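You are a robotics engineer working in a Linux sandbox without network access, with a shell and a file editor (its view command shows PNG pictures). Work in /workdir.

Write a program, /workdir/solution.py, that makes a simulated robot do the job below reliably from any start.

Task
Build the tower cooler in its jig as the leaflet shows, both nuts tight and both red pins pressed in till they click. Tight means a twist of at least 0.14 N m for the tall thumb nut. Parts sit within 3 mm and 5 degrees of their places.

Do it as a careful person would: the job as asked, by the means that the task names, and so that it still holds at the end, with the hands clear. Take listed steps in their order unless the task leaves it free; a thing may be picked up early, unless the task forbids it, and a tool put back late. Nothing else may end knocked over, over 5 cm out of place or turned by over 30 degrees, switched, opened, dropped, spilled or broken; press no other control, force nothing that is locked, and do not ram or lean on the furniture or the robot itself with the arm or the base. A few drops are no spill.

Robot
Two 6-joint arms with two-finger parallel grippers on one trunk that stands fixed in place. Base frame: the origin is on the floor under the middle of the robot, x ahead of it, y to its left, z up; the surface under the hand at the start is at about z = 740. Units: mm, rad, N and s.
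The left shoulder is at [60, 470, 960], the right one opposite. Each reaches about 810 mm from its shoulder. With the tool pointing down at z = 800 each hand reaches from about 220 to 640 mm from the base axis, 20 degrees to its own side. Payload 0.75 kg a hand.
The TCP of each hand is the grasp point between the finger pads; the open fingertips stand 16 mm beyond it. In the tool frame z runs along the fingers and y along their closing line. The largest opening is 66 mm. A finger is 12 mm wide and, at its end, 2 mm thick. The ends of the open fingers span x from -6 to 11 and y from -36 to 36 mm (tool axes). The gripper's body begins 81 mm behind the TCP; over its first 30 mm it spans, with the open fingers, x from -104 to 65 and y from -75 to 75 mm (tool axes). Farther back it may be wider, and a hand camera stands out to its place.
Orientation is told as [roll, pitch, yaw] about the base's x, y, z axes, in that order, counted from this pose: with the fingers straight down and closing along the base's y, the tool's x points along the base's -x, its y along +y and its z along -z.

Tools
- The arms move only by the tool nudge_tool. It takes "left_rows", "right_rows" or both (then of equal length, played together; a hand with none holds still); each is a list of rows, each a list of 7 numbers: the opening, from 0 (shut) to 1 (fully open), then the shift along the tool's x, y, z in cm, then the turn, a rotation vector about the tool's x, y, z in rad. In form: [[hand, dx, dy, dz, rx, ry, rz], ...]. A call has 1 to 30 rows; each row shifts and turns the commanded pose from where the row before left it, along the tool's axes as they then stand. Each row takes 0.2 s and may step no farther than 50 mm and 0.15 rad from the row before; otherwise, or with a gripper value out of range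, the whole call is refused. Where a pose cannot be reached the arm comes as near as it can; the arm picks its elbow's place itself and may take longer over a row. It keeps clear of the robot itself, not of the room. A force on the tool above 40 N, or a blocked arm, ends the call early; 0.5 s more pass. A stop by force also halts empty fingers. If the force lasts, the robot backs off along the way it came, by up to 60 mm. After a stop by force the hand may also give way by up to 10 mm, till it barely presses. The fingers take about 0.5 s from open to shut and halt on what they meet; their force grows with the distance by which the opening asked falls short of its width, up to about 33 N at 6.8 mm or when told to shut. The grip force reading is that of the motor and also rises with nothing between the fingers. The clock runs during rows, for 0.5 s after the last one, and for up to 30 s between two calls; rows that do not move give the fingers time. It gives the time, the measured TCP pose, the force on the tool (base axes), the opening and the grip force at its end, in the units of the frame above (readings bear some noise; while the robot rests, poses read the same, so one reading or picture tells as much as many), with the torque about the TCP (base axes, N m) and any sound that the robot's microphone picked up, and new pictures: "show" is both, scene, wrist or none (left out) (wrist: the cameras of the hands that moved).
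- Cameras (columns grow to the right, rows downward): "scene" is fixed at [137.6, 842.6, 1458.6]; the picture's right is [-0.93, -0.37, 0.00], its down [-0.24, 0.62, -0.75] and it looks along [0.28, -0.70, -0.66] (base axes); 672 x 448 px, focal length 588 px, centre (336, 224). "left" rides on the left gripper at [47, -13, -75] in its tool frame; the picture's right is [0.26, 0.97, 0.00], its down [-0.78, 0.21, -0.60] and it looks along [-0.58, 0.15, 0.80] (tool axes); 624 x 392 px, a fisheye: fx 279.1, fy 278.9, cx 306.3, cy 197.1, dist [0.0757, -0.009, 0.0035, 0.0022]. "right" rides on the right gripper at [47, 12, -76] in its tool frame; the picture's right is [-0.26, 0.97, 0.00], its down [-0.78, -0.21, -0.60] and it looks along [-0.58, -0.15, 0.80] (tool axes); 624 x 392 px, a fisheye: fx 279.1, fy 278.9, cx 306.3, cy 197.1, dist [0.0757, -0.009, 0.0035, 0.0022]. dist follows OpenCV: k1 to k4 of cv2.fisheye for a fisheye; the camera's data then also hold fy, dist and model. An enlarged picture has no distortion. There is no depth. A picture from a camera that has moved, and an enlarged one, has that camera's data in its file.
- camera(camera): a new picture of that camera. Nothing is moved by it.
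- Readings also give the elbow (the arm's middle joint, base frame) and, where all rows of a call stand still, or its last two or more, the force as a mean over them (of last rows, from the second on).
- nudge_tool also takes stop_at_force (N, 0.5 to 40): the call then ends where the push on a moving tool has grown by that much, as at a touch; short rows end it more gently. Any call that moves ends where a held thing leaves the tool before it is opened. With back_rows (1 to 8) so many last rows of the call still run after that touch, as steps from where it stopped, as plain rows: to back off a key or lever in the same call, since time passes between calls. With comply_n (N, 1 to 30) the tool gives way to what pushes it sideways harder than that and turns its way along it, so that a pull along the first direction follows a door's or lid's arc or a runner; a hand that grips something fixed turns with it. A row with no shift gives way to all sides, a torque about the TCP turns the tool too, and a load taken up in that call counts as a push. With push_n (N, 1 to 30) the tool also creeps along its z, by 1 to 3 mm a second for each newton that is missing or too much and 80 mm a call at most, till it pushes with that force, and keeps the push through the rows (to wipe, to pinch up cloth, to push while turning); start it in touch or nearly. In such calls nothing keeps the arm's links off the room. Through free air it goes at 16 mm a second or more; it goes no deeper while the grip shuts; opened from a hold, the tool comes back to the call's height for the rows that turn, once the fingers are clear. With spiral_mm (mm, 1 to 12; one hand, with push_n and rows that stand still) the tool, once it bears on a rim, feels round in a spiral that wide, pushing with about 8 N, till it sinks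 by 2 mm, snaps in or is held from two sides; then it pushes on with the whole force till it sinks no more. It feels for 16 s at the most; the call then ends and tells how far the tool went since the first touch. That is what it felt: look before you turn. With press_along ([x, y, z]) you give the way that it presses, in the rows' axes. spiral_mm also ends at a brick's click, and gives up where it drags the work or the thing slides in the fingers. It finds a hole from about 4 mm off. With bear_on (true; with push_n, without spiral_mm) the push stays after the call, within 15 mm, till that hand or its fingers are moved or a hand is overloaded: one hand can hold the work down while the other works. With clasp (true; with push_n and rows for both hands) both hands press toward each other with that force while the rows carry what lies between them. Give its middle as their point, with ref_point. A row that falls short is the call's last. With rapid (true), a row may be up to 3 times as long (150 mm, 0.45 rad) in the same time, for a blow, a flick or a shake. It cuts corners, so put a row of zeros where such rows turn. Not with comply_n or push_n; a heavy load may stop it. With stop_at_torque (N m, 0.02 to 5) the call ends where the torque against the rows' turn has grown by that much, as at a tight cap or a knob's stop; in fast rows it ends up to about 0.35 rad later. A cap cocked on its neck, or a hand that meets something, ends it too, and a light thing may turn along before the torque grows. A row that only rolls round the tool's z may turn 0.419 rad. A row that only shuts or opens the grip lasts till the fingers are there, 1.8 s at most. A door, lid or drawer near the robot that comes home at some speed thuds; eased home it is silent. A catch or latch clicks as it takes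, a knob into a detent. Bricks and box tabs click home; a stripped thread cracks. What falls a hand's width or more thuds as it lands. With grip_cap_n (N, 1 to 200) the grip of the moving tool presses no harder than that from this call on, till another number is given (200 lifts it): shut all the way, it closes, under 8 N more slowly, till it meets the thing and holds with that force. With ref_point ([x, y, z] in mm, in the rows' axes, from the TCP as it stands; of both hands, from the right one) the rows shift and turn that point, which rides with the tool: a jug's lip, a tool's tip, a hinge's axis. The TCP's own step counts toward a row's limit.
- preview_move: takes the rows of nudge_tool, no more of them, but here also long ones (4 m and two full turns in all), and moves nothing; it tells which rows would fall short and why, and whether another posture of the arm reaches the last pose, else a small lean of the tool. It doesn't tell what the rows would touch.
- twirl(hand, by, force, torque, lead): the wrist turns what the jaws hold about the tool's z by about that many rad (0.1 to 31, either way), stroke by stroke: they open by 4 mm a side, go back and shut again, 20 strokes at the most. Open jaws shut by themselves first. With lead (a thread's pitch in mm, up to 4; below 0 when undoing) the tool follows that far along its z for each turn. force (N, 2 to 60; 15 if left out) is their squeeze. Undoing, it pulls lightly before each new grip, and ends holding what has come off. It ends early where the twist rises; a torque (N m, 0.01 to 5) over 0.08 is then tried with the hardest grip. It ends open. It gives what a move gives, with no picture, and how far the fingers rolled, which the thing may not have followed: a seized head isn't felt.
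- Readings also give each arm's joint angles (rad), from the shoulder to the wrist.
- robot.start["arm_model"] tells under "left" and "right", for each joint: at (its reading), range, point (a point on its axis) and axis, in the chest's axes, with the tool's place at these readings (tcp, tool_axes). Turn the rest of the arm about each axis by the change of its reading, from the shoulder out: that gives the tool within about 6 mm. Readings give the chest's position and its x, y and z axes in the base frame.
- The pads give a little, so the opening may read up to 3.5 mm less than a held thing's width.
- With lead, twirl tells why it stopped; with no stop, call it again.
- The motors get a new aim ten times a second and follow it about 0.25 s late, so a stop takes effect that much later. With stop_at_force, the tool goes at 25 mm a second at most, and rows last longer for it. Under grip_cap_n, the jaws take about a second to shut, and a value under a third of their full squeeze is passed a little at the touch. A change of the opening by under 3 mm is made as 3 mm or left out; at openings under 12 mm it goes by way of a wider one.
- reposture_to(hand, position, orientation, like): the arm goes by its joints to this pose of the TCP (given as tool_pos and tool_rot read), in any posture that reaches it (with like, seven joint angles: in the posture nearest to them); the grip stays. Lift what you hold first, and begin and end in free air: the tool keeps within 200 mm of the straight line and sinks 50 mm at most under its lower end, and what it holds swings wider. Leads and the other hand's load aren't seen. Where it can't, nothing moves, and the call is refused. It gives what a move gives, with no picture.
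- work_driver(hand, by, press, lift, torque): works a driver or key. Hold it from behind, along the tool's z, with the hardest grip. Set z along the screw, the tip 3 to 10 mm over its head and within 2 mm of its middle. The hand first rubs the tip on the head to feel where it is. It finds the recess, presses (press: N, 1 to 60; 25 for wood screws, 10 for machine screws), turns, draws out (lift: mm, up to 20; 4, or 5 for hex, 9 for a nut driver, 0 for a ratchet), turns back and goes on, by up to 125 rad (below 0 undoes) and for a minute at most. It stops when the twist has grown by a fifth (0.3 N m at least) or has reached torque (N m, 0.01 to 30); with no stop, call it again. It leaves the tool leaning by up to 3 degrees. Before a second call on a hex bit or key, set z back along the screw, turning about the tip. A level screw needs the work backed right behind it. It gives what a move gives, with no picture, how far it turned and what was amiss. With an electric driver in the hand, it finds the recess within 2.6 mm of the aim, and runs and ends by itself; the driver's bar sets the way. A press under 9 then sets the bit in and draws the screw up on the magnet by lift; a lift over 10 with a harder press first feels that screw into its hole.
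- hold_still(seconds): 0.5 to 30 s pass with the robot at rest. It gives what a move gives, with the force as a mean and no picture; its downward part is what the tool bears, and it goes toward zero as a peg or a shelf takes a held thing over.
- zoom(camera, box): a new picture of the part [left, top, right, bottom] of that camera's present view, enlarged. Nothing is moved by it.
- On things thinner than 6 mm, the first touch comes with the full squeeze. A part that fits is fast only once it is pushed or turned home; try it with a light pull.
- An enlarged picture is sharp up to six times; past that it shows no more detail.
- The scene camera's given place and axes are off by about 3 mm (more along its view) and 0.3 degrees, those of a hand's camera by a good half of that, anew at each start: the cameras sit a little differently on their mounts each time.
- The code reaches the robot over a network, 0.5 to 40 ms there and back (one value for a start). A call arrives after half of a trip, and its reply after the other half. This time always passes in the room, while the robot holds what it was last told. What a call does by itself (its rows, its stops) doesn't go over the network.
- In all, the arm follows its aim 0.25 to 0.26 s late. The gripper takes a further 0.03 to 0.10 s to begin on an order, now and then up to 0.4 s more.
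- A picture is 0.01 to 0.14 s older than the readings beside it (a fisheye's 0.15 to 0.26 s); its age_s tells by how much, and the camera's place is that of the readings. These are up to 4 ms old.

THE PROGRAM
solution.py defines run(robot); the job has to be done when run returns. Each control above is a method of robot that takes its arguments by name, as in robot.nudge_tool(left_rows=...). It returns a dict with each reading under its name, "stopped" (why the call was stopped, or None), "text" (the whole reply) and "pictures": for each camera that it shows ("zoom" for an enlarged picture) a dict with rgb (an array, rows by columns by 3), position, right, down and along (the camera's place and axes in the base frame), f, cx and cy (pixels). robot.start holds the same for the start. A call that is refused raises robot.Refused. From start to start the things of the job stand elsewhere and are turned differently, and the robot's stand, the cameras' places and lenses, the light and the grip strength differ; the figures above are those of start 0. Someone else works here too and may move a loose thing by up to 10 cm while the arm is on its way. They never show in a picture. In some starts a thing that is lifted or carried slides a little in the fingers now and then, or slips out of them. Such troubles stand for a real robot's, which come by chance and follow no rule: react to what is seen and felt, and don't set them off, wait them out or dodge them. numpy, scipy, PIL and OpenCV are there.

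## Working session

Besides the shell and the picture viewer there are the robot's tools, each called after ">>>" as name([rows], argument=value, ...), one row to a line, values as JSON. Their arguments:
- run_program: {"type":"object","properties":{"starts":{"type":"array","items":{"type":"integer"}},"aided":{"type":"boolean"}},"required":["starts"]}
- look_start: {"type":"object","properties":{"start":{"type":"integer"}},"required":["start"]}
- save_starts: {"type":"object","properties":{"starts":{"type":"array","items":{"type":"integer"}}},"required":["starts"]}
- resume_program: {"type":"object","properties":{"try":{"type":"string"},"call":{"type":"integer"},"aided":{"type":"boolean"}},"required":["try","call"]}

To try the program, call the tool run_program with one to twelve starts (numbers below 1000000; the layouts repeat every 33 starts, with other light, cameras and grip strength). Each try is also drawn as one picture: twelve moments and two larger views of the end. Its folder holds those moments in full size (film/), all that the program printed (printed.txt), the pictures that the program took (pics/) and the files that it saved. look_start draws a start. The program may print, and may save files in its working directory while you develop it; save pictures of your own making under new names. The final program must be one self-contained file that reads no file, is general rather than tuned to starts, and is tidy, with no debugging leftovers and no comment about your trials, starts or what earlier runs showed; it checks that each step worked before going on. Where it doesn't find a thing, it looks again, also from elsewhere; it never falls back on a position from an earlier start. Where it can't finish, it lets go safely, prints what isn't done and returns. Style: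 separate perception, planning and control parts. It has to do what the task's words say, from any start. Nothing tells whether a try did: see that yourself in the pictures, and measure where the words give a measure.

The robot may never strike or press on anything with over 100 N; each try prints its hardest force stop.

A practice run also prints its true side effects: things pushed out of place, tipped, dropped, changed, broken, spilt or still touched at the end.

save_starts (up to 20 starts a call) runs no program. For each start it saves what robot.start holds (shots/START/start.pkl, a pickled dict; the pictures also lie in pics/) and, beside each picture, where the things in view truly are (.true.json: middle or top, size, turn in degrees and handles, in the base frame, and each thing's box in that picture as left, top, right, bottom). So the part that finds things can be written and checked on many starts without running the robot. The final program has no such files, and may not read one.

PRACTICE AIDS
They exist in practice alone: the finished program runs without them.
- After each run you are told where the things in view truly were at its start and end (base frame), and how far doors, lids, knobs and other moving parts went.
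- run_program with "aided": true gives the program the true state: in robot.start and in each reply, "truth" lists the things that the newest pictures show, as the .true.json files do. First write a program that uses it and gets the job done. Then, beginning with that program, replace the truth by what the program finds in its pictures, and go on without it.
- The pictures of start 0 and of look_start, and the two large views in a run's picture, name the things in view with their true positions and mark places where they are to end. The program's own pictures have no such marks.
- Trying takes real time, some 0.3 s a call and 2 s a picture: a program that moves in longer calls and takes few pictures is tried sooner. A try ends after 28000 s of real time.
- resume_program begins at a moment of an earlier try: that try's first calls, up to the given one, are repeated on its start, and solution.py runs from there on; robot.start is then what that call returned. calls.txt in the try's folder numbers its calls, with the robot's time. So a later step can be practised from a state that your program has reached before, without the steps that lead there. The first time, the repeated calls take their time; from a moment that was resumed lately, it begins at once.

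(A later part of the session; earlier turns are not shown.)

```bash
cd /workdir; cat src/c_kinematics.py src/f_plan.py
```

```text
# =====================================================================================
# Kinematics of one arm
# =====================================================================================

POINTING_DOWN = np.diag([-1.0, 1, -1])


def read_pose(reply, hand):
    R = Rotation.from_euler("xyz", reply[hand + "_tool_rot"]).as_matrix() @ POINTING_DOWN
    return pose(R, reply[hand + "_tool_pos"])


def camera_pose(picture):
    u, _, v = np.linalg.svd(np.array([picture["right"], picture["down"], picture["along"]]).T)
    return pose(u @ v, picture["position"])


class Chain:
    """Shoulder, elbow and a spherical wrist, always in the posture with the elbow up."""

    UPPER, CRANK, FORE, HAND = np.hypot(300, 60), np.arctan2(60, 300), 300.0, 200.0
    REACH = 599.0
    LOW = np.array([-2.9, -1.7, 0.2, -2.75, 0.2, -3.0])
    HIGH = np.array([2.9, 1.2, 2.8, 2.75, 2.12, 3.0])

    def __init__(self, hand, offset):
        self.side, self.offset = 1 if hand == "right" else -1, offset
        self.shoulder = np.array([60.0, -470.0 * self.side, 960.0])

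    def links(self, q):
        """The forearm's frame, the tool's pose, and each joint's axis and a point on it."""
        s = self.side
        swing = rot_z(s * q[0])
        elbow = self.shoulder + swing @ rot_y(q[1]) @ (60.0, 0, 300.0)
        fore = swing @ rot_y(q[1] + q[2])
        wrist = elbow + self.FORE * fore[:, 2]
        rolled = fore @ rot_z(s * q[3])
        R = rolled @ rot_y(q[4]) @ rot_z(s * q[5])
        axes = [s * UP, swing[:, 1], swing[:, 1], s * fore[:, 2], rolled[:, 1], s * R[:, 2]]
        points = [self.shoulder, self.shoulder, elbow, wrist, wrist, wrist]
        return pose(fore, elbow), pose(R, wrist + self.HAND * R[:, 2]), np.array(axes), np.array(points)

    def pose(self, q):
        return self.links(q)[1]

    def slopes(self, q):
        """The tool's step, in its own axes, for a turn of each joint."""
        _, T, axes, points = self.links(q)
        return np.c_[np.cross(axes, T[:3, 3] - points) @ T[:3, :3], axes @ T[:3, :3]].T

    def span(self, T):
        return np.linalg.norm(T[..., :3, 3] - self.HAND * T[..., :3, 2] - self.shoulder, axis=-1)

    def joints(self, T, reach=605.5):
        """The angles for one pose or an array of them; a wrist beyond the reach is drawn in."""
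        x, y, z = np.moveaxis(T[..., :3, 3] - self.HAND * T[..., :3, 2] - self.shoulder, -1, 0)
        d = np.clip(self.span(T), 50, reach)
        swing = np.arctan2(y, x)
        lift = np.arctan2(np.hypot(x, y), z) - self.CRANK - np.arccos(
            (self.UPPER ** 2 + d * d - self.FORE ** 2) / (2 * self.UPPER * d))
        bend = self.CRANK + np.arccos((d * d - self.UPPER ** 2 - self.FORE ** 2) / (2 * self.UPPER * self.FORE))
        ca, sa, cp, sp = np.cos(swing), np.sin(swing), np.cos(lift + bend), np.sin(lift + bend)
        fore = np.stack([ca * cp, sa * cp, -sp, -sa, ca, 0 * ca, ca * sp, sa * sp, cp], -1)
        M = fore.reshape(*fore.shape[:-1], 3, 3) @ T[..., :3, :3]
        return np.stack([self.side * swing, lift, bend, self.side * np.arctan2(M[..., 1, 2], M[..., 0, 2]),
                         np.arccos(np.clip(M[..., 2, 2], -1, 1)),
                         self.side * np.arctan2(M[..., 2, 1], -M[..., 2, 0])], -1)

    def strain(self, T):
        """How awkward the posture is: 0 when easy, infinite out of reach."""
        q, spare = self.joints(T) - self.offset.value, self.REACH - self.span(T)
        room = np.minimum(q - self.LOW, self.HIGH - q)
        cost = (np.maximum(1 - room / 0.3, 0) ** 2).sum(-1) * 2 + np.maximum(1 - spare / 30, 0) ** 3 * 6
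        return np.where((room.min(-1) > 0) & (spare > 0), cost + 0.25 * q[..., 3] ** 2, np.inf)


# =====================================================================================
# Planning: room, viewpoints, routes and grips
# =====================================================================================

class Mishap(Exception):
    """A step went otherwise than planned; it may work when tried again."""


ROLLS = np.array([pose(rot_z(a)) for a in rad(np.arange(0, 360, 5))])
TRUNK = Shape().box((0, 177), 600, (TABLE, 845)).box((0, 140), (380, 560), (845, 960)).box((0, 140), (-560, -380), (845, 960)).done(50)
HAND_CLOUD = palm_shape().add(FINGERS[0], shift(y=FULL_OPENING / 2)).add(FINGERS[1], shift(y=-FULL_OPENING / 2)).done(16).cloud


def lean_of(T):
    return np.arccos(np.clip(-T[..., 2, 2], -1, 1))


class Room:
    """The space that the things leave free as they stand now, above the given floor."""

    def __init__(self, world, apart=(), floor=TABLE, spare=2.0, more=()):
        self.clouds = [carry(thing.where(), thing.shape.cloud) for thing in world.things
                       if thing not in apart and not isinstance(thing.parent, Hand)] + list(more)
        self.lows, self.highs = (np.reshape([limit(cloud, 0) for cloud in self.clouds], (-1, 3)) for limit in (np.min, np.max))
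        self.floor, self.spare = floor, spare

    def distance(self, shape, W, limit, floor_spare=0.0):
        corners = carry(W, shape.corners)
        low, high = corners.min(0), corners.max(0)
        least = min(limit, low[2] - self.floor + floor_spare)
        for index in np.flatnonzero((self.lows < high + limit).all(1) & (self.highs > low - limit).all(1)):
            cloud = self.clouds[index]
            cloud = cloud[((cloud > low - limit) & (cloud < high + limit)).all(1)]
            if len(cloud) and least > -3:
                least = min(least, shape.distance(carry(inv(W), cloud), max(least, 0.1)))
        return least

    def clearance(self, chain, q, opening, limit=8.0, load=None):
        """The room round the arm; the farther a link is from the fingers, the more it needs."""
        forearm, T, _, _ = chain.links(q)
        bodies = [(shape, T @ U, 0.0, 3.0) for shape, U in fingers_at(opening)]
        bodies += [(PALM, T, self.spare, 0.0), (FOREARM, forearm, 10.0, 0.0)]
        limit = TRUNK.distance(carry(chain.pose(q - chain.offset.value), HAND_CLOUD), limit + 2) - 2
        if load is not None:
            bodies.append((load.shape, T @ load.T, 0.0, 0.0))
            limit = TRUNK.distance(carry(T @ load.T, load.shape.corners), limit)
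        for shape, W, spare, floor_spare in bodies:
            limit = min(limit, self.distance(shape, W, limit + spare, floor_spare) - spare)
            if limit < -2:
                break
        return limit


def viewpoint(room, hand, point, distance, unlike=()):
    """Joint angles at which the camera looks down on the point, otherwise than from the given tool poses."""
    chain, eye, slant = hand.chain, hand.mount.T[:3, 3], rad(14)
    back = np.arctan2(*(chain.shoulder - point)[1::-1])
    ways = [(0.0, 0.0)] + list(itertools.product(rad([14, 27, 40, 52]), back + rad([0, 45, -45, 100, -100, 180])))
    turns = np.array([rot_z(side) @ rot_y(tilt) @ rot_z(roll) @ POINTING_DOWN @ rot_y(slant)
                      for tilt, side in ways for roll in rad(np.arange(0, 360, 24))])
    poses = np.array([pose(R, point - R @ (eye + distance * rot_y(-slant)[:, 2])) for R in turns])
    angles, rays = chain.joints(poses), turns @ rot_y(-slant)[:, 2]
    cost = chain.strain(poses) + (np.arccos(np.clip(-rays[:, 2], -1, 1)) / 0.4) ** 2
    cost += 0.4 * np.abs(angles - hand.joints()).max(1)
    for T in unlike:
        cost += 3 * np.exp(np.einsum("ijk,jk->i", turns, T[:3, :3]) - 3)
        cost += 2 * np.exp(-(np.linalg.norm(rays - T[:3, :3] @ rot_y(-slant)[:, 2], axis=1) / 0.25) ** 2)
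    for index in np.argsort(cost)[:60]:
        if np.isfinite(cost[index]) and room.clearance(chain, angles[index], FULL_OPENING, 25) > 20:
            return angles[index]
    return None


def between(chain, a, b, pitch=12.0):
    """Joint angles from a to b, b included, in small steps of the tool."""
    travel = norm(chain.pose(a)[:3, 3] - chain.pose(b)[:3, 3]) + 150 * np.abs(b - a).max()
    return list(np.linspace(a, b, int(travel / pitch) + 2)[1:])


def straight(chain, A, B, pitch=5.0):
    """Joint angles along the tool's straight line from A to B, B included."""
    change = gap(A, B)
    count = int((norm(change[:3]) + 150 * norm(change[3:])) / pitch) + 1
    return list(chain.joints(np.array([A @ step(change * t) for t in np.arange(1, count + 1) / count]), 602))


def route(room, hand, start, end, opening):
    """The lowest way between two postures that keeps clear of everything."""
    chain = hand.chain
    A, B = chain.pose(start), chain.pose(end)
    if norm(A[:3, 3] - B[:3, 3]) < 1 and np.abs(start - end).max() < 0.01:
        return [end]
    roomy = 14.0
    ends = [room.clearance(chain, q, opening, roomy, hand.load) for q in (start, end)]

    def free(path, widening):
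        tools = np.array([chain.pose(q)[:3, 3] for q in [start] + path])
        run = np.cumsum(np.linalg.norm(np.diff(tools, axis=0), axis=1) + 60 * np.abs(np.diff([start] + path, axis=0)).max(1))
        need = np.minimum(roomy, np.minimum(ends[0] + widening * run, ends[1] + widening * (run[-1] - run)) - 1.5)
        need = np.maximum(need, min(*ends, 3.5) - 1.5)
        order = np.argsort(np.arange(len(path)) * 0.618 % 1)
        return all(room.clearance(chain, path[i], opening, max(need[i], 0) + 0.5, hand.load) >= need[i] for i in order)

    def rise(T, level, backwards):
        way = -T[:3, 2] if backwards else UP
        return shift(*(way * max(level - T[2, 3], 0) / max(way[2], 0.5))) @ T

    lowest = min(A[2, 3], B[2, 3])
    levels = lowest + np.array([0, 25, 55, 90, 130, 175, 230, 300])
    for widening, level, backwards in itertools.product((0.08, 0.02, -0.03), levels, (False, True)):
        up, down = (straight(chain, T, rise(T, level, backwards), 10) for T in (A, B))
        path = up + between(chain, up[-1], down[-1]) + down[-2::-1] + [end]
        if free(path, widening):
            return path
    raise Mishap(f"no free way for the {hand.name} hand")


class Holds:
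    """What it costs one hand to hold a kind of part at each of some poses, by each of its grips.

    The tool has to get to the given heights over the pose and `back` behind it. Reach is
    weighed at once; room is checked only for the holds that come into question."""

    def __init__(self, room, hand, kind, poses, heights, back, gap_mm, lean_weight, grips=None):
        self.room, self.hand, self.heights, self.back, self.gap = room, hand, heights, back, gap_mm
        self.grips = kind.grips if grips is None else grips
        self.parts = np.array(poses)[:, None] @ kind.twins
        self.tools = self.parts[:, None] @ np.array([grip.T for grip in self.grips])[:, None]
        lean = lean_of(self.tools)
        self.cost = np.where(lean < rad(80), lean_weight * lean ** 2, np.inf)
        self.cost += np.max([hand.chain.strain(T) for T in self.stations(self.tools)], axis=0)
        for T in hand.shunned:
            near = np.linalg.norm(self.tools[..., :3, 3] - T[:3, 3], axis=-1) < 70
            self.cost += 6 * near * np.exp(4 * (np.einsum("...jk,jk", self.tools[..., :3, :3], T[:3, :3]) - 3))
        self.checked = np.zeros(self.cost.shape, bool)

    def stations(self, T):
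        return [shift(z=h) @ T for h in self.heights] + ([T @ shift(z=-self.back)] if self.back else [])

    def best(self):
        """The least cost for each pose and grip."""
        return self.cost.min(2)

    def cheapest(self, extra=0.0):
        """The index of the best hold, with an extra cost for each pose; None if there is none."""
        while True:
            costs = self.best() + np.reshape(extra, (-1, 1))
            place, grip = np.unravel_index(costs.argmin(), costs.shape)
            if not np.isfinite(costs.min()):
                return None
            if self.confirm(place, grip):
                return self.choice(place, grip)

    def choice(self, place, grip):
        return place, grip, int(self.cost[place, grip].argmin())

    def confirm(self, place, grip):
        """Whether the best twin's cost already counts its room; if not, it does from now on."""
        index, chain = self.choice(place, grip), self.hand.chain
        if self.checked[index]:
            return True
        room, width = 5.0, self.grips[grip].width
        for T, opening in itertools.product(self.stations(self.tools[index]), (min(width + 2 * self.gap, FULL_OPENING), width - 2)):
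            room = min(room, self.room.clearance(chain, chain.joints(T), opening, room)) if room > 0.8 else room
        self.cost[index] += ((5 - room) / 2.5) ** 2 if room > 0.8 else np.inf
        self.checked[index] = True
        return False


class Transfer:
    """One hand's move of a part from one of the `take` poses to one of the `put` poses, in one grip."""

    def __init__(self, take, put):
        self.take, self.put, self.hand = take, put, take.hand
        self.liking = np.array([grip.cost for grip in take.grips])

    def costs(self):
        """The cost for each pair of poses and each grip."""
        return self.take.best()[:, None] + self.put.best()[None] + self.liking

    def confirm(self, source, target, grip):
        return self.take.confirm(source, grip) and self.put.confirm(target, grip)

    def plan(self, source, target, grip, cost):
        _, _, twin = index = self.take.choice(source, grip)
        part = self.take.parts[source, 0]
        chosen = self.take.grips[grip]
        return Move(self.hand, source, Grip(inv(part) @ self.take.tools[index], chosen.width, chosen.cost),
                    self.put.parts[target, 0], cost)


class Move:
    """Which hand takes which of the candidates in which grip, and where it puts it."""

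    def __init__(self, hand, source, grip, target, cost):
        self.hand, self.source, self.grip, self.target, self.cost = hand, source, grip, target, cost


def cheapest(transfers):
    """The best single move of any of the hands, or None."""
    while True:
        costs = np.array([transfer.costs() for transfer in transfers])
        which, *index = np.unravel_index(costs.argmin(), costs.shape)
        if not np.isfinite(costs.min()):
            return None
        if transfers[which].confirm(*index):
            return transfers[which].plan(*index, float(costs.min()))


def cheapest_relay(firsts, seconds):
    """The first of the best two moves that meet at a pose on the table, or None."""
    while True:
        there = np.array([transfer.costs() for transfer in firsts])
        onward = np.array([transfer.costs() for transfer in seconds])
        total = there.min((0, 1, 3)) + onward.min((0, 2, 3))
        spot = int(total.argmin())
        if not np.isfinite(total[spot]):
            return None
        one, source, grip = np.unravel_index(there[:, :, spot].argmin(), there[:, :, spot].shape)
        two, target, regrip = np.unravel_index(onward[:, spot].argmin(), onward[:, spot].shape)
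        if firsts[one].confirm(source, spot, grip) and seconds[two].confirm(spot, target, regrip):
            return firsts[one].plan(source, spot, grip, float(total[spot]))


class Planner:
    """Chooses how to get a part to its seat."""

    BACK_OFF, PICK_GAP, RELEASE_GAP = 55.0, 5.0, 3.0

    def __init__(self, world, table):
        self.world, self.table = world, table

    def taking(self, room, hand, kind, poses, lift=30.0):
        return Holds(room, hand, kind, poses, (0, lift), self.BACK_OFF, self.PICK_GAP, 2.0)

    def seating(self, room, hand, seat, target, grips=None):
        heights = seat.short, (seat.short + seat.entry) / 2, seat.entry + 25
        return Holds(room, hand, seat.kind, [target], heights, 0, self.RELEASE_GAP, 4.0, grips)

    def laying(self, room, hand, kind, poses, grips=None):
        return Holds(room, hand, kind, poses, (0, 30), 0, self.PICK_GAP, 2.0, grips)

    def free_spots(self, room, kind, near, count=5):
        """Points on the table with room for the kind, about the given point and apart from each other."""
        table, taken = self.table, np.ones(self.table.SIZE, np.uint8)
        for cloud in room.clouds:
            cells = np.clip(((cloud[:, :2] - table.CORNER) / table.CELL).round().astype(int), 0, np.array(table.SIZE) - 1)
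            taken[cells[:, 0], cells[:, 1]] = 0
        free = cv2.distanceTransform(cv2.erode(taken, np.ones((3, 3))), cv2.DIST_L2, 5) * table.CELL + table.CELL
        spare = np.minimum(free, table.inland() - 10) - kind.shape.radius
        cost = np.linalg.norm(table.points[..., :2] - near[:2], axis=2) + 4 * np.maximum(30 - spare, 0)
        cost[spare < 4] = np.inf
        spots = []
        while len(spots) < count and np.isfinite(cost.min()):
            spots.append(table.points[np.unravel_index(cost.argmin(), cost.shape)])
            cost[np.linalg.norm(table.points - spots[-1], axis=2) < 60] = np.inf
        return spots

    def resting_poses(self, room, thing, near):
        """Where the thing could wait: a pipe in the rack, other parts at free spots, turned every way."""
        kind, poses = thing.kind, []
        if kind is PIPE:
            slots = [self.world.all(RACK)[0].T @ shift(x, 0, 4.5) for x in RACK_PLACES]
            others = [pipe.where()[:3, 3] for pipe in self.world.all(PIPE) if pipe is not thing]
            return [W for W in slots if all(norm(other - W[:3, 3]) > 15 for other in others)]
        overturned = thing.where()[2, 2] < -0.7
        for spot, rest in itertools.product(self.free_spots(room, kind, near), kind.rests[:2 if kind is NUT or overturned else 1]):
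            middle = carry(rest, kind.shape.middle) * (1, 1, 0)
            yaws = rad(np.arange(0, 360 / (len(kind.twins) if rest[2, 2] > 0.99 else 1), 22.5))
            poses += [pose(rot_z(yaw), spot - rot_z(yaw) @ middle) @ rest for yaw in yaws]
        return poses

    def shut_in(self, thing, seats):
        """Whether the thing can be taken now, but not once the parts for these seats stand in the jig."""
        world = self.world
        tower = [carry(world.all(JIG)[0].T @ seat.home, seat.kind.shape.cloud) for seat in seats]
        rooms = Room(world, [thing]), Room(world, [other for other in world.things if other.kind in PARTS], more=tower)
        now, later = (any(self.taking(room, hand, thing.kind, [thing.where()]).cheapest() for hand in world.hands) for room in rooms)
        return now and not later

    def drag(self, thing):
        """For a thing that no grip reaches: a hand, its pose with the fingertips on the thing, and a shift along the table."""
        world, W = self.world, thing.where()
        room, best = Room(world, [thing], floor=TABLE - 5), (np.inf, None, None, None)
        for hand in world.hands:
            home = np.arctan2(*(hand.chain.shoulder - thing.middle())[1::-1])
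            pulls = []
            for way in home + rad(np.arange(-90, 91, 15)):
                ray = (rot_z(way)[:, 0] * length for length in range(10, 161, 10))
                pulls += list(itertools.takewhile(lambda pull: room.distance(thing.shape, shift(*pull) @ W, 4) > 2, ray))[1:]
            if not pulls:
                continue
            holds = self.taking(Room(world, [thing]), hand, thing.kind, [shift(*pull) @ W for pull in pulls])
            effort = np.linalg.norm(pulls, axis=1) / 30
            left = 20 + np.linalg.norm(thing.middle() + pulls - hand.chain.shoulder, axis=1) / 10
            hold = holds.cheapest(effort)
            for cost, pull in [(holds.cost[hold], pulls[hold[0]])] if hold else [(left.min(), pulls[left.argmin()])]:
                T = best_poke(Room(world, [thing]), hand, thing.top_spots(), (30 * UP, 0 * UP, pull / 2, pull), 52)[1]
                if T is not None and cost < best[0]:
                    best = cost, hand, T, pull
        return best[1:]

    def moves(self, thing, seat, target):
        """The best direct move of the thing to its seat, and a function for the best way by a relay."""
        world, kind = self.world, thing.kind
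        room = Room(world, [thing])
        lift = 45.0 if thing.parent else 30.0
        takes = [self.taking(room, hand, kind, [thing.where()], lift) for hand in world.hands]
        seats = [self.seating(room, hand, seat, target) for hand in world.hands]

        def by_relay():
            reaching = [take.hand for take in takes if np.isfinite(take.cost).any()]
            near = np.array([310.0, 0]) if len(reaching) != 1 else np.array([310.0, -40.0 * reaching[0].chain.side])
            poses = self.resting_poses(room, thing, near)
            return poses and cheapest_relay(
                [Transfer(take, self.laying(room, take.hand, kind, poses)) for take in takes],
                [Transfer(self.taking(room, put.hand, kind, poses), put) for put in seats])

        return cheapest([Transfer(*pair) for pair in zip(takes, seats)]), by_relay


def rolls_about(room, chain, axis, need):
    """The longest run of free tool poses that roll about the axis with the closing line nearly level."""
    tools = axis @ ROLLS
    angles, best = chain.joints(tools), []
    able = np.isfinite(chain.strain(tools)) & (np.abs(tools[:, 2, 1]) < np.sin(rad(10)))
    free = [ok and room.clearance(chain, q, NUT_HEAD + 5, 4) > need for ok, q in zip(able, angles)]
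    for first in np.flatnonzero(free):
        run, after = [first], (first + 1) % len(ROLLS)
        while len(run) < 34 and free[after] and (angles[after, 5] - angles[run[-1], 5]) * chain.side > 0:
            run, after = run + [after], (after + 1) % len(ROLLS)
        best = max(best, run, key=len)
    return tools[best]


def best_stroke(world, nut, foot):
    """The hand and the tool's poses for a long roll that turns the nut, with as little lean as reach allows.

    A deep grip well within reach is tried first, then ever tighter ones."""
    room, best = Room(world, [nut], spare=-1.5), (0.0, None, None)
    for height, reach, need, enough in ((25.5, 580, 2, 11), (29.5, 587, 2, 4), (29.5, 587, 1, 3), (30, 593, 1, 3), (31, 597, -0.5, 0)):
        for hand, side in itertools.product(world.hands, rad(np.arange(0, 360, 6))):
            axes = np.array([pose(rot_z(side) @ rot_y(lean) @ POINTING_DOWN, foot + height * UP) for lean in rad(np.arange(40))])
            axes = axes @ shift(z=4 - FINGER_TIP)
            within = np.flatnonzero(hand.chain.span(axes) < reach)
            if len(within) and (within[0] or not side):
                tools = rolls_about(room, hand.chain, axes[within[0]], need)
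                merit = min(len(tools) - 1, 24) * (1 - 1.5 * lean_of(axes[within[0]]) ** 2 - 0.003 * within[0])
                if merit > best[0]:
                    best = merit, hand, tools
        if best[0] > enough:
            break
    debug("stroke", height, reach, need, best[0])
    return best[1:]


def best_poke(room, hand, points, shifts, most_lean):
    """The cost and the tool's pose with which the shut fingertips best bear on one of the points, with room for the shifts."""
    ways = itertools.product(rad(np.arange(0, most_lean + 1, 4)), rad(np.arange(0, 360, 15)), rad(np.arange(0, 360, 45)))
    turns = np.array([pose(rot_z(side) @ rot_y(lean) @ POINTING_DOWN @ rot_z(roll)) for lean, side, roll in ways])
    turns[:, :3, 3] = (np.abs(turns[:, 2, :2]) @ (5.3, 2))[:, None] * UP - FINGER_TIP * turns[:, :3, 2]
    tools = np.concatenate([shift(*point) @ turns for point in points])
    cost = 6 * lean_of(tools) ** 2 + np.max([hand.chain.strain(shift(*by) @ tools) for by in shifts], axis=0)
    for index in np.argsort(cost)[:min(600, np.isfinite(cost).sum())]:
        if all(room.clearance(hand.chain, hand.chain.joints(shift(*by) @ tools[index]), 0, 4) > 3 for by in shifts[::-1]):
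            return cost[index], tools[index]
    return np.inf, None
```

```bash
cd /workdir; cat src/e_world.py src/g_arm.py
```

```text
# =====================================================================================
# Perception: a Kalman filter over the arms' errors and the things' poses
# =====================================================================================

class Angles:
    """Errors of the six joints' readings."""

    def __init__(self):
        self.value = np.zeros(6)

    def correct(self, change):
        self.value = self.value + change


class Frame:
    def __init__(self, T):
        self.T = T

    def correct(self, change):
        self.T = self.T @ step(change)


class Thing(Frame):
    """Its pose is told in the base frame, or in that of its parent: a hand or a fixture."""

    def __init__(self, kind, T):
        super().__init__(T)
        self.kind, self.shape, self.parent = kind, kind.shape, None

    def where(self):
        return self.T if self.parent is None else self.parent.where() @ self.T

    def middle(self):
        return carry(self.where(), self.shape.middle)

    def top_spots(self):
        """Points on its upper side where a fingertip can bear on it."""
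        cloud, middle = carry(self.where(), self.shape.cloud), self.middle()
        along = self.where()[:3, np.ptp(self.shape.corners, axis=0).argmax()] * (1, 1, 0)
        spots = [middle + along * side * self.shape.radius for side in ((0, -0.4, 0.4) if self.kind in PLATES else (0,))]
        return [np.r_[spot[:2], cloud[np.linalg.norm(cloud[:, :2] - spot[:2], axis=1) < 6, 2].max(initial=TABLE)] for spot in spots]


class Hand:
    """What is known of one hand: its readings, their errors, its camera's mount and its load."""

    OFFSET = np.diag(rad([0.7, 0.5, 0.5, 3.0, 3.0, 3.0]) ** 2)
    SLOP = np.diag(rad([0.06, 0.06, 0.08, 0.25, 0.25, 0.25]) ** 2)
    MOUNT = spread(1.5, 0.2)

    def __init__(self, name, start):
        self.name, self.lens = name, start["pictures"][name]
        self.given_mount = inv(read_pose(start, name)) @ camera_pose(self.lens)
        self.offset, self.slop, self.mount = Angles(), Angles(), Frame(self.given_mount)
        self.chain = Chain(name, self.offset)
        self.read(start)
        self.slop_at, self.load, self.shunned = self.reading, None, []

    def read(self, reply):
        self.reading = self.chain.joints(read_pose(reply, self.name))
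        self.width = reply[self.name + "_width"]

    def error(self):
        return self.offset.value + self.slop.value

    def joints(self):
        return self.reading + self.error()

    def where(self):
        return self.chain.pose(self.joints())


def on_table(T, shift_mm, turn_deg, loose=0.15):
    """The covariance of a thing at T that may slide and turn on the table."""
    axes = np.kron(np.eye(2), T[:3, :3].T)
    return axes @ np.diag(np.r_[shift_mm, shift_mm, loose, rad([loose, loose, turn_deg])] ** 2) @ axes.T


class World:
    """All that is known of the scene, with one covariance for all of it."""

    MISFIT = spread(0.2, 0.2)

    def __init__(self, start):
        self.unknowns, self.P, self.things = [], np.zeros((0, 0)), []
        self.hands = [Hand(name, start) for name in ("left", "right")]
        for hand in self.hands:
            for unknown, doubt in ((hand.offset, hand.OFFSET), (hand.slop, hand.SLOP), (hand.mount, hand.MOUNT)):
                self.renew(unknown, doubt)

    def renew(self, unknown, doubt):
        """Forget what ties the unknown to all others, and give it this covariance."""
        if unknown not in self.unknowns:
            unknown.slot = slice(len(self.P), len(self.P) + 6)
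            self.unknowns.append(unknown)
            self.P = np.pad(self.P, (0, 6))
        self.P[unknown.slot] = self.P[:, unknown.slot] = 0
        self.loosen(unknown, doubt)

    def loosen(self, unknown, doubt):
        self.P[unknown.slot, unknown.slot] += doubt

    def put(self, thing, T, doubt, parent=None):
        if thing not in self.things:
            self.things.append(thing)
        for hand in self.hands:
            hand.load = thing if hand is parent else None if hand.load is thing else hand.load
        thing.T, thing.parent = T, parent
        self.renew(thing, doubt)
        return thing

    def forget(self, thing):
        self.put(thing, thing.where(), np.zeros((6, 6)))
        self.things.remove(thing)

    def all(self, kind):
        return [thing for thing in self.things if thing.kind is kind]

    def moved(self, hand, reading):
        """The part of a hand's error that hangs on its posture fades as the arm moves."""
        keep = np.exp(-np.abs(reading - hand.slop_at).max() / 0.8)
        slot, hand.slop_at = hand.slop.slot, reading
        hand.slop.value = hand.slop.value * keep
        self.P[slot] *= keep
        self.P[:, slot] *= keep
        self.loosen(hand.slop, (1 - keep ** 2) * hand.SLOP)

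    def update(self, model, seen, gain):
        """Take in a pose. `model` gives its expected value and slopes; `gain` is what it tells."""
        total = np.zeros(len(self.P))
        for _ in range(3):
            expected, H = model()
            S = H @ self.P @ H.T + self.MISFIT
            K = np.linalg.solve(S, H @ self.P).T
            change = K @ (gap(expected, seen) + H @ total) - total
            for unknown in self.unknowns:
                if change[unknown.slot].any():
                    unknown.correct(change[unknown.slot])
            total += change
        self.P -= K @ (S - np.linalg.inv(gain + np.linalg.inv(S))) @ K.T
        self.P = (self.P + self.P.T) / 2

    def aim_view(self, view):
        """Bring the view's camera pose up to date."""
        self.moved(view.hand, view.reading)
        view.at = view.hand.chain.pose(view.reading + view.hand.error()) @ view.hand.mount.T

    def camera_slopes(self, view, T, held=False):
        hand, H = view.hand, np.zeros((6, len(self.P)))
        H[:, hand.mount.slot] = -adjoint(inv(T))
        if not held:
            slopes = hand.chain.slopes(view.reading + hand.error())
            H[:, hand.offset.slot] = H[:, hand.slop.slot] = -adjoint(inv(hand.mount.T @ T)) @ slopes
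        return H

    def expect(self, view, thing):
        """The thing's pose in the view's axes, and its slopes over the unknowns."""
        self.aim_view(view)
        held = thing.parent is view.hand
        T = inv(view.hand.mount.T) @ thing.T if held else inv(view.at) @ thing.where()
        H = self.camera_slopes(view, T, held)
        H[:, thing.slot] = np.eye(6)
        if isinstance(thing.parent, Thing):
            H[:, thing.parent.slot] = adjoint(inv(thing.T))
        return T, H

    def camera_doubt(self, view, T):
        """What the hand's errors alone add to the covariance of a pose T in the view's axes."""
        H = self.camera_slopes(view, T)
        return H @ self.P @ H.T + self.MISFIT

    def in_front(self, view, shape, T, apart=()):
        """The things that may hide part of the shape, in the view's axes."""
        middle, found = carry(T, shape.middle), []
        for thing in self.things:
            if thing in apart or (isinstance(thing.parent, Hand) and thing.parent is not view.hand):
                continue
            U = inv(view.hand.mount.T) @ thing.T if thing.parent is view.hand else inv(view.at) @ thing.where()
            other = carry(U, thing.shape.middle)
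            along = np.clip(other @ middle / (middle @ middle), 0, 1)
            if norm(other - along * middle) < thing.shape.radius + along * shape.radius:
                found.append((thing.shape, U, 0.5 if thing.parent is view.hand else -0.3))
        return found

    def match(self, view, thing, shape=None, apart=(), start=None):
        """Fit the thing to the view within what the filter allows; nothing is taken in."""
        shape = shape or thing.shape
        T, H = self.expect(view, thing)
        doubt, others = H @ self.P @ H.T + self.MISFIT, self.in_front(view, shape, T, (thing, *apart))
        return seek(view, shape, T, doubt, others) if start is None else fit_edges(view, shape, start, doubt, others, 6, T)

    def accept(self, view, thing, fit):
        self.update(lambda: self.expect(view, thing), fit.T, fit.info)

    def observe(self, view, thing, least=0.35, **how):
        """Fit the thing, and take the fit in if it matches well enough."""
        fit = self.match(view, thing, **how)
        if fit.score >= least:
            self.accept(view, thing, fit)
        return fit


# =====================================================================================
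# Control: moving one arm and taking its pictures
# =====================================================================================

class Slipped(Mishap):
    """The part has left the fingers."""


class Arm:
    """Drives one hand by rows.

    A soft joint trails its command by an amount that hangs on the way it last moved, its
    `heading`. That amount is added to every command; `trim` learns what the model lacks."""

    STIFFNESS = np.array([100.0, 550, 450, 25, 70, 25])
    LEARNING = np.array([0.55, 0.35, 0.45, 0.5, 0.45, 0.5])

    def __init__(self, robot, world, hand):
        self.robot, self.world, self.hand, self.chain, self.name = robot, world, hand, hand.chain, hand.name
        self.opening, self.reply = FULL_OPENING, robot.start
        self.goal = self.turning_point = self.command = hand.reading
        self.heading, self.trim = np.ones(6), np.zeros((2, 6))
        self.parked, self.gripped = False, None

    def take(self, reply):
        self.reply = reply
        for hand in self.world.hands:
            hand.read(reply)
        self.world.moved(self.hand, self.hand.reading)
        return reply

    def band(self, reading):
        """How far the command has to lead each joint to move it back, and to move it ahead."""
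        _, T, axes, points = self.chain.links(reading)
        weight = 1.6 + (points[2] - points[1] + T[:3, 3] - points[3]) @ np.cross(axes[1], UP) / 208
        return rad([[-0.12, -weight, -0.6, -0.1, -0.2, -0.15], [0.12, -0.12 * weight, -0.1, 0.1, 0.12, 0.15]]) + self.trim

    def trailing(self, reading):
        back, ahead = self.band(reading)
        return np.where(self.heading > 0, ahead, back)

    def command_for(self, reading):
        """The command that brings the joints on from the last goal to these readings."""
        travel = (reading - self.turning_point) * self.heading
        self.heading = np.where(travel < -rad(0.06), -self.heading, self.heading)
        self.turning_point = np.where((travel > 0) | (travel < -rad(0.06)), reading, self.turning_point)
        self.trim *= np.exp(-np.abs(reading - self.goal) * (3, 0.7, 1.5, 3, 3, 3))
        self.goal = reading
        return reading + self.trailing(reading)

    def reposture(self, reading):
        """Go by the joints to these readings; that also makes the commanded pose known again."""
        command = self.command_for(reading)
        T = self.chain.pose(command)
        turn = Rotation.from_matrix(T[:3, :3] @ POINTING_DOWN).as_euler("xyz")
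        self.take(self.robot.reposture_to(hand=self.name, position=T[:3, 3].tolist(), orientation=turn.tolist(),
                                          like=np.insert(command, 2, 0).tolist()))
        self.command = command

    def rows_to(self, commands):
        """Rows through the commands, split where a step would be too long."""
        rows, aim = [], self.chain.pose(self.command)
        for self.command in commands:
            start, end = aim, self.chain.pose(self.command)
            change = gap(start, end)
            longest = 0.148 if np.abs(change[:5]).max() > 1e-9 else 0.4
            parts = int(max(norm(change[:3]) / 49, norm(change[3:]) / longest)) + 1
            for part in range(1, parts + 1):
                row, aim = gap(aim, start @ step(change * part / parts)), start @ step(change * part / parts)
                rows.append([self.opening / FULL_OPENING, *(row[:3] / 10).tolist(), *row[3:].tolist()])
        return rows

    def play(self, rows, **options):
        """Play the rows. A stop that the options do not ask for, a pose out of reach or a lost load is a mishap."""
        load = self.hand.load if self.opening == 0 and self.gripped else None
        for first in range(0, len(rows), 30):
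            reply = self.take(self.robot.nudge_tool(**{self.name + "_rows": rows[first:first + 30]}, **options))
            debug_arm(self)
            stop = reply["stopped"] or ("out of reach" if "out of reach" in reply["text"] else "")
            if stop or "push_n" in options:
                self.trim[:] = 0
                self.reposture(self.hand.reading)
            if load and (self.hand.width < self.gripped - 2.5 or "left the tool" in stop):
                raise Slipped(f"the {load.kind} slipped out of the {self.name} hand")
            if stop and not ("stop_at_torque" in options and ("torque" in stop or "left the tool" in stop)):
                raise Mishap(f"the {self.name} arm was stopped: {stop}")
        return reply

    def send(self, commands):
        return self.play(self.rows_to(commands))

    def follow(self, path, speed=200.0, rest=0):
        """Move along true joint angles at this speed (mm/s), more slowly near both ends."""
        self.parked = False
        path = np.array([self.goal] + [q - self.hand.error() for q in path])
        tools = [self.chain.pose(q) for q in path]
        steps = [gap(A, B) for A, B in zip(tools, tools[1:])]
        run = np.r_[0, np.cumsum([max(norm(s[:3]), 300 * norm(s[3:])) + 1e-6 for s in steps])]
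        pace = np.minimum(0.2 * speed, 14 + 0.6 * np.minimum(run, run[-1] - run))
        time = np.r_[0, np.cumsum(np.diff(run) * 2 / (pace[1:] + pace[:-1]))]
        marks = np.linspace(0, time[-1], int(time[-1] + 0.8) + 1 + (time[-1] < 0.2))[1:]
        commands = [self.command_for(np.array([np.interp(mark, time, joint) for joint in path.T])) for mark in marks]
        return self.send(commands + commands[-1:] * rest)

    def planned(self):
        """The true joint angles that the arm was last sent to."""
        return self.goal + self.hand.error()

    def line(self, T, speed=100.0, rest=0):
        return self.follow(straight(self.chain, self.chain.pose(self.planned()), T), speed, rest)

    def travel(self, room, q, rest=1):
        opening = self.hand.width if self.hand.load else max(self.opening, self.hand.width)
        return self.follow(route(room, self.hand, self.planned(), q, opening), 200.0, rest)

    def force(self):
        return np.array(self.reply[self.name + "_force"])

    def ease(self, T, learn=True):
        """One short step to T, making up for part of what the last one fell short by; gives the upward force."""
        if learn:
            self.trim[(self.heading > 0).astype(int), np.arange(6)] += self.LEARNING * (self.goal - self.hand.reading)
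        self.send([self.command_for(self.chain.joints(T) - self.hand.error())])
        debug("  eased", self.hand.where()[:3, 3] - T[:3, 3], self.force()[2])
        return self.force()[2]

    def press(self, poses, forces):
        """Go through poses that the tool is about at, and push with these forces (base axes)."""
        commands = []
        for T, force in zip(poses, forces):
            self.goal = self.turning_point = self.chain.joints(T) - self.hand.error()
            torques = self.chain.slopes(self.goal)[:3].T @ (force @ T[:3, :3]) / 1000
            commands.append(self.goal + self.trailing(self.goal) + torques / self.STIFFNESS)
        return self.send(commands)

    def set_opening(self, opening, rows=1):
        self.opening, self.gripped = float(np.clip(opening, 0, FULL_OPENING)), None
        self.send([self.command] * rows)
        self.gripped = self.hand.width

    def poise(self, T):
        """Tell each joint the middle of its friction at T, where rolling and gripping do not make it creep."""
        self.goal = self.turning_point = self.chain.joints(T) - self.hand.error()
        self.trim[:] = 0
        self.poised, self.drift = self.goal + self.band(self.goal).mean(0), np.zeros(6)

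    def centre(self, T):
        """While poised, let the joints with little friction make up for part of the miss; gives that miss."""
        now, light = self.hand.where(), [0, 2, 3, 4]
        miss = carry(inv(now), carry(T, (0, 0, FINGER_TIP))) - (0, 0, FINGER_TIP)
        slopes = (adjoint(shift(z=-FINGER_TIP)) @ self.chain.slopes(self.hand.joints()))[:3, light]
        self.drift[light] = np.clip(self.drift[light] + 0.4 * np.linalg.pinv(slopes) @ miss, -rad(2), rad(2))
        debug("  centre", miss, np.degrees(self.drift), np.degrees(self.hand.reading - self.command))
        return norm(miss)

    def roll(self, opening, angle, **options):
        """While poised, set the opening and then roll to this angle; gives the reply."""
        aim = self.poised + self.drift + (0, 0, 0, 0, 0, self.chain.side * angle)
        start = np.r_[aim[:5], self.command[5]]
        rows = self.rows_to([start]) if (start != self.command).any() else []
        if opening != self.opening:
            self.opening = opening
            rows += self.rows_to([start])
        self.goal = self.turning_point = np.r_[self.goal[:5], aim[5]]
        parts = int(abs(aim[5] - start[5]) / 0.22) + 1 if options else 1
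        return self.play(rows + self.rows_to(np.linspace(start, aim, parts + 1)[1:]), **options)

    def twist(self):
        """The torque against a clockwise roll."""
        return -float(np.array(self.reply[self.name + "_torque"]) @ read_pose(self.reply, self.name)[:3, 2])

    def wipe(self, pull, push):
        """Keep pushing down with this force while the tool is shifted."""
        start, count = self.hand.where(), int(norm(pull) / 7) + 1
        commands = [self.command_for(self.chain.joints(shift(*(pull * k / count)) @ start) - self.hand.error()) for k in range(count + 1)]
        down = -UP @ self.chain.pose(self.command)[:3, :3]
        self.play(self.rows_to(commands[:1] * 4 + commands), push_n=push, press_along=down.tolist())

    def look(self, point, radius):
        """An enlarged picture of what lies within the radius of the point."""
        hand, lens = self.hand, self.hand.lens
        seen = carry(inv(hand.where() @ hand.mount.T), point)
        depth = max(seen[2], 0.4 * norm(seen))
        half = float(np.clip(radius * norm(seen) / depth ** 2, 0.17, 0.9))
        rays = np.clip(seen[:2] / depth, half - 2, 2 - half) + half * np.array([[-1, 0], [1, 0], [0, -0.3], [0, 0.3]])
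        K = np.array([[lens["f"], 0, lens["cx"]], [0, lens["fy"], lens["cy"]], [0, 0, 1.0]])
        uv = cv2.fisheye.distortPoints(rays[None], K, np.array(lens["dist"], float))[0]
        height, width = lens["rgb"].shape[:2]
        top = float(np.clip(uv[2, 1], 0, height - 12))
        box = [max(uv[0, 0], 0.0), top, min(uv[1, 0], width), np.clip(uv[3, 1], top + 12, height)]
        picture = self.robot.zoom(camera=self.name, box=[float(v) for v in box])["pictures"]["zoom"]
        view = View(picture, None)
        view.hand, view.reading = hand, self.chain.joints(camera_pose(picture) @ inv(hand.given_mount))
        view.screens = [(shape, inv(hand.mount.T) @ T, 2.0) for shape, T in fingers_at(hand.width)]
        hand.reading = view.reading
        self.world.aim_view(view)
        return view
```

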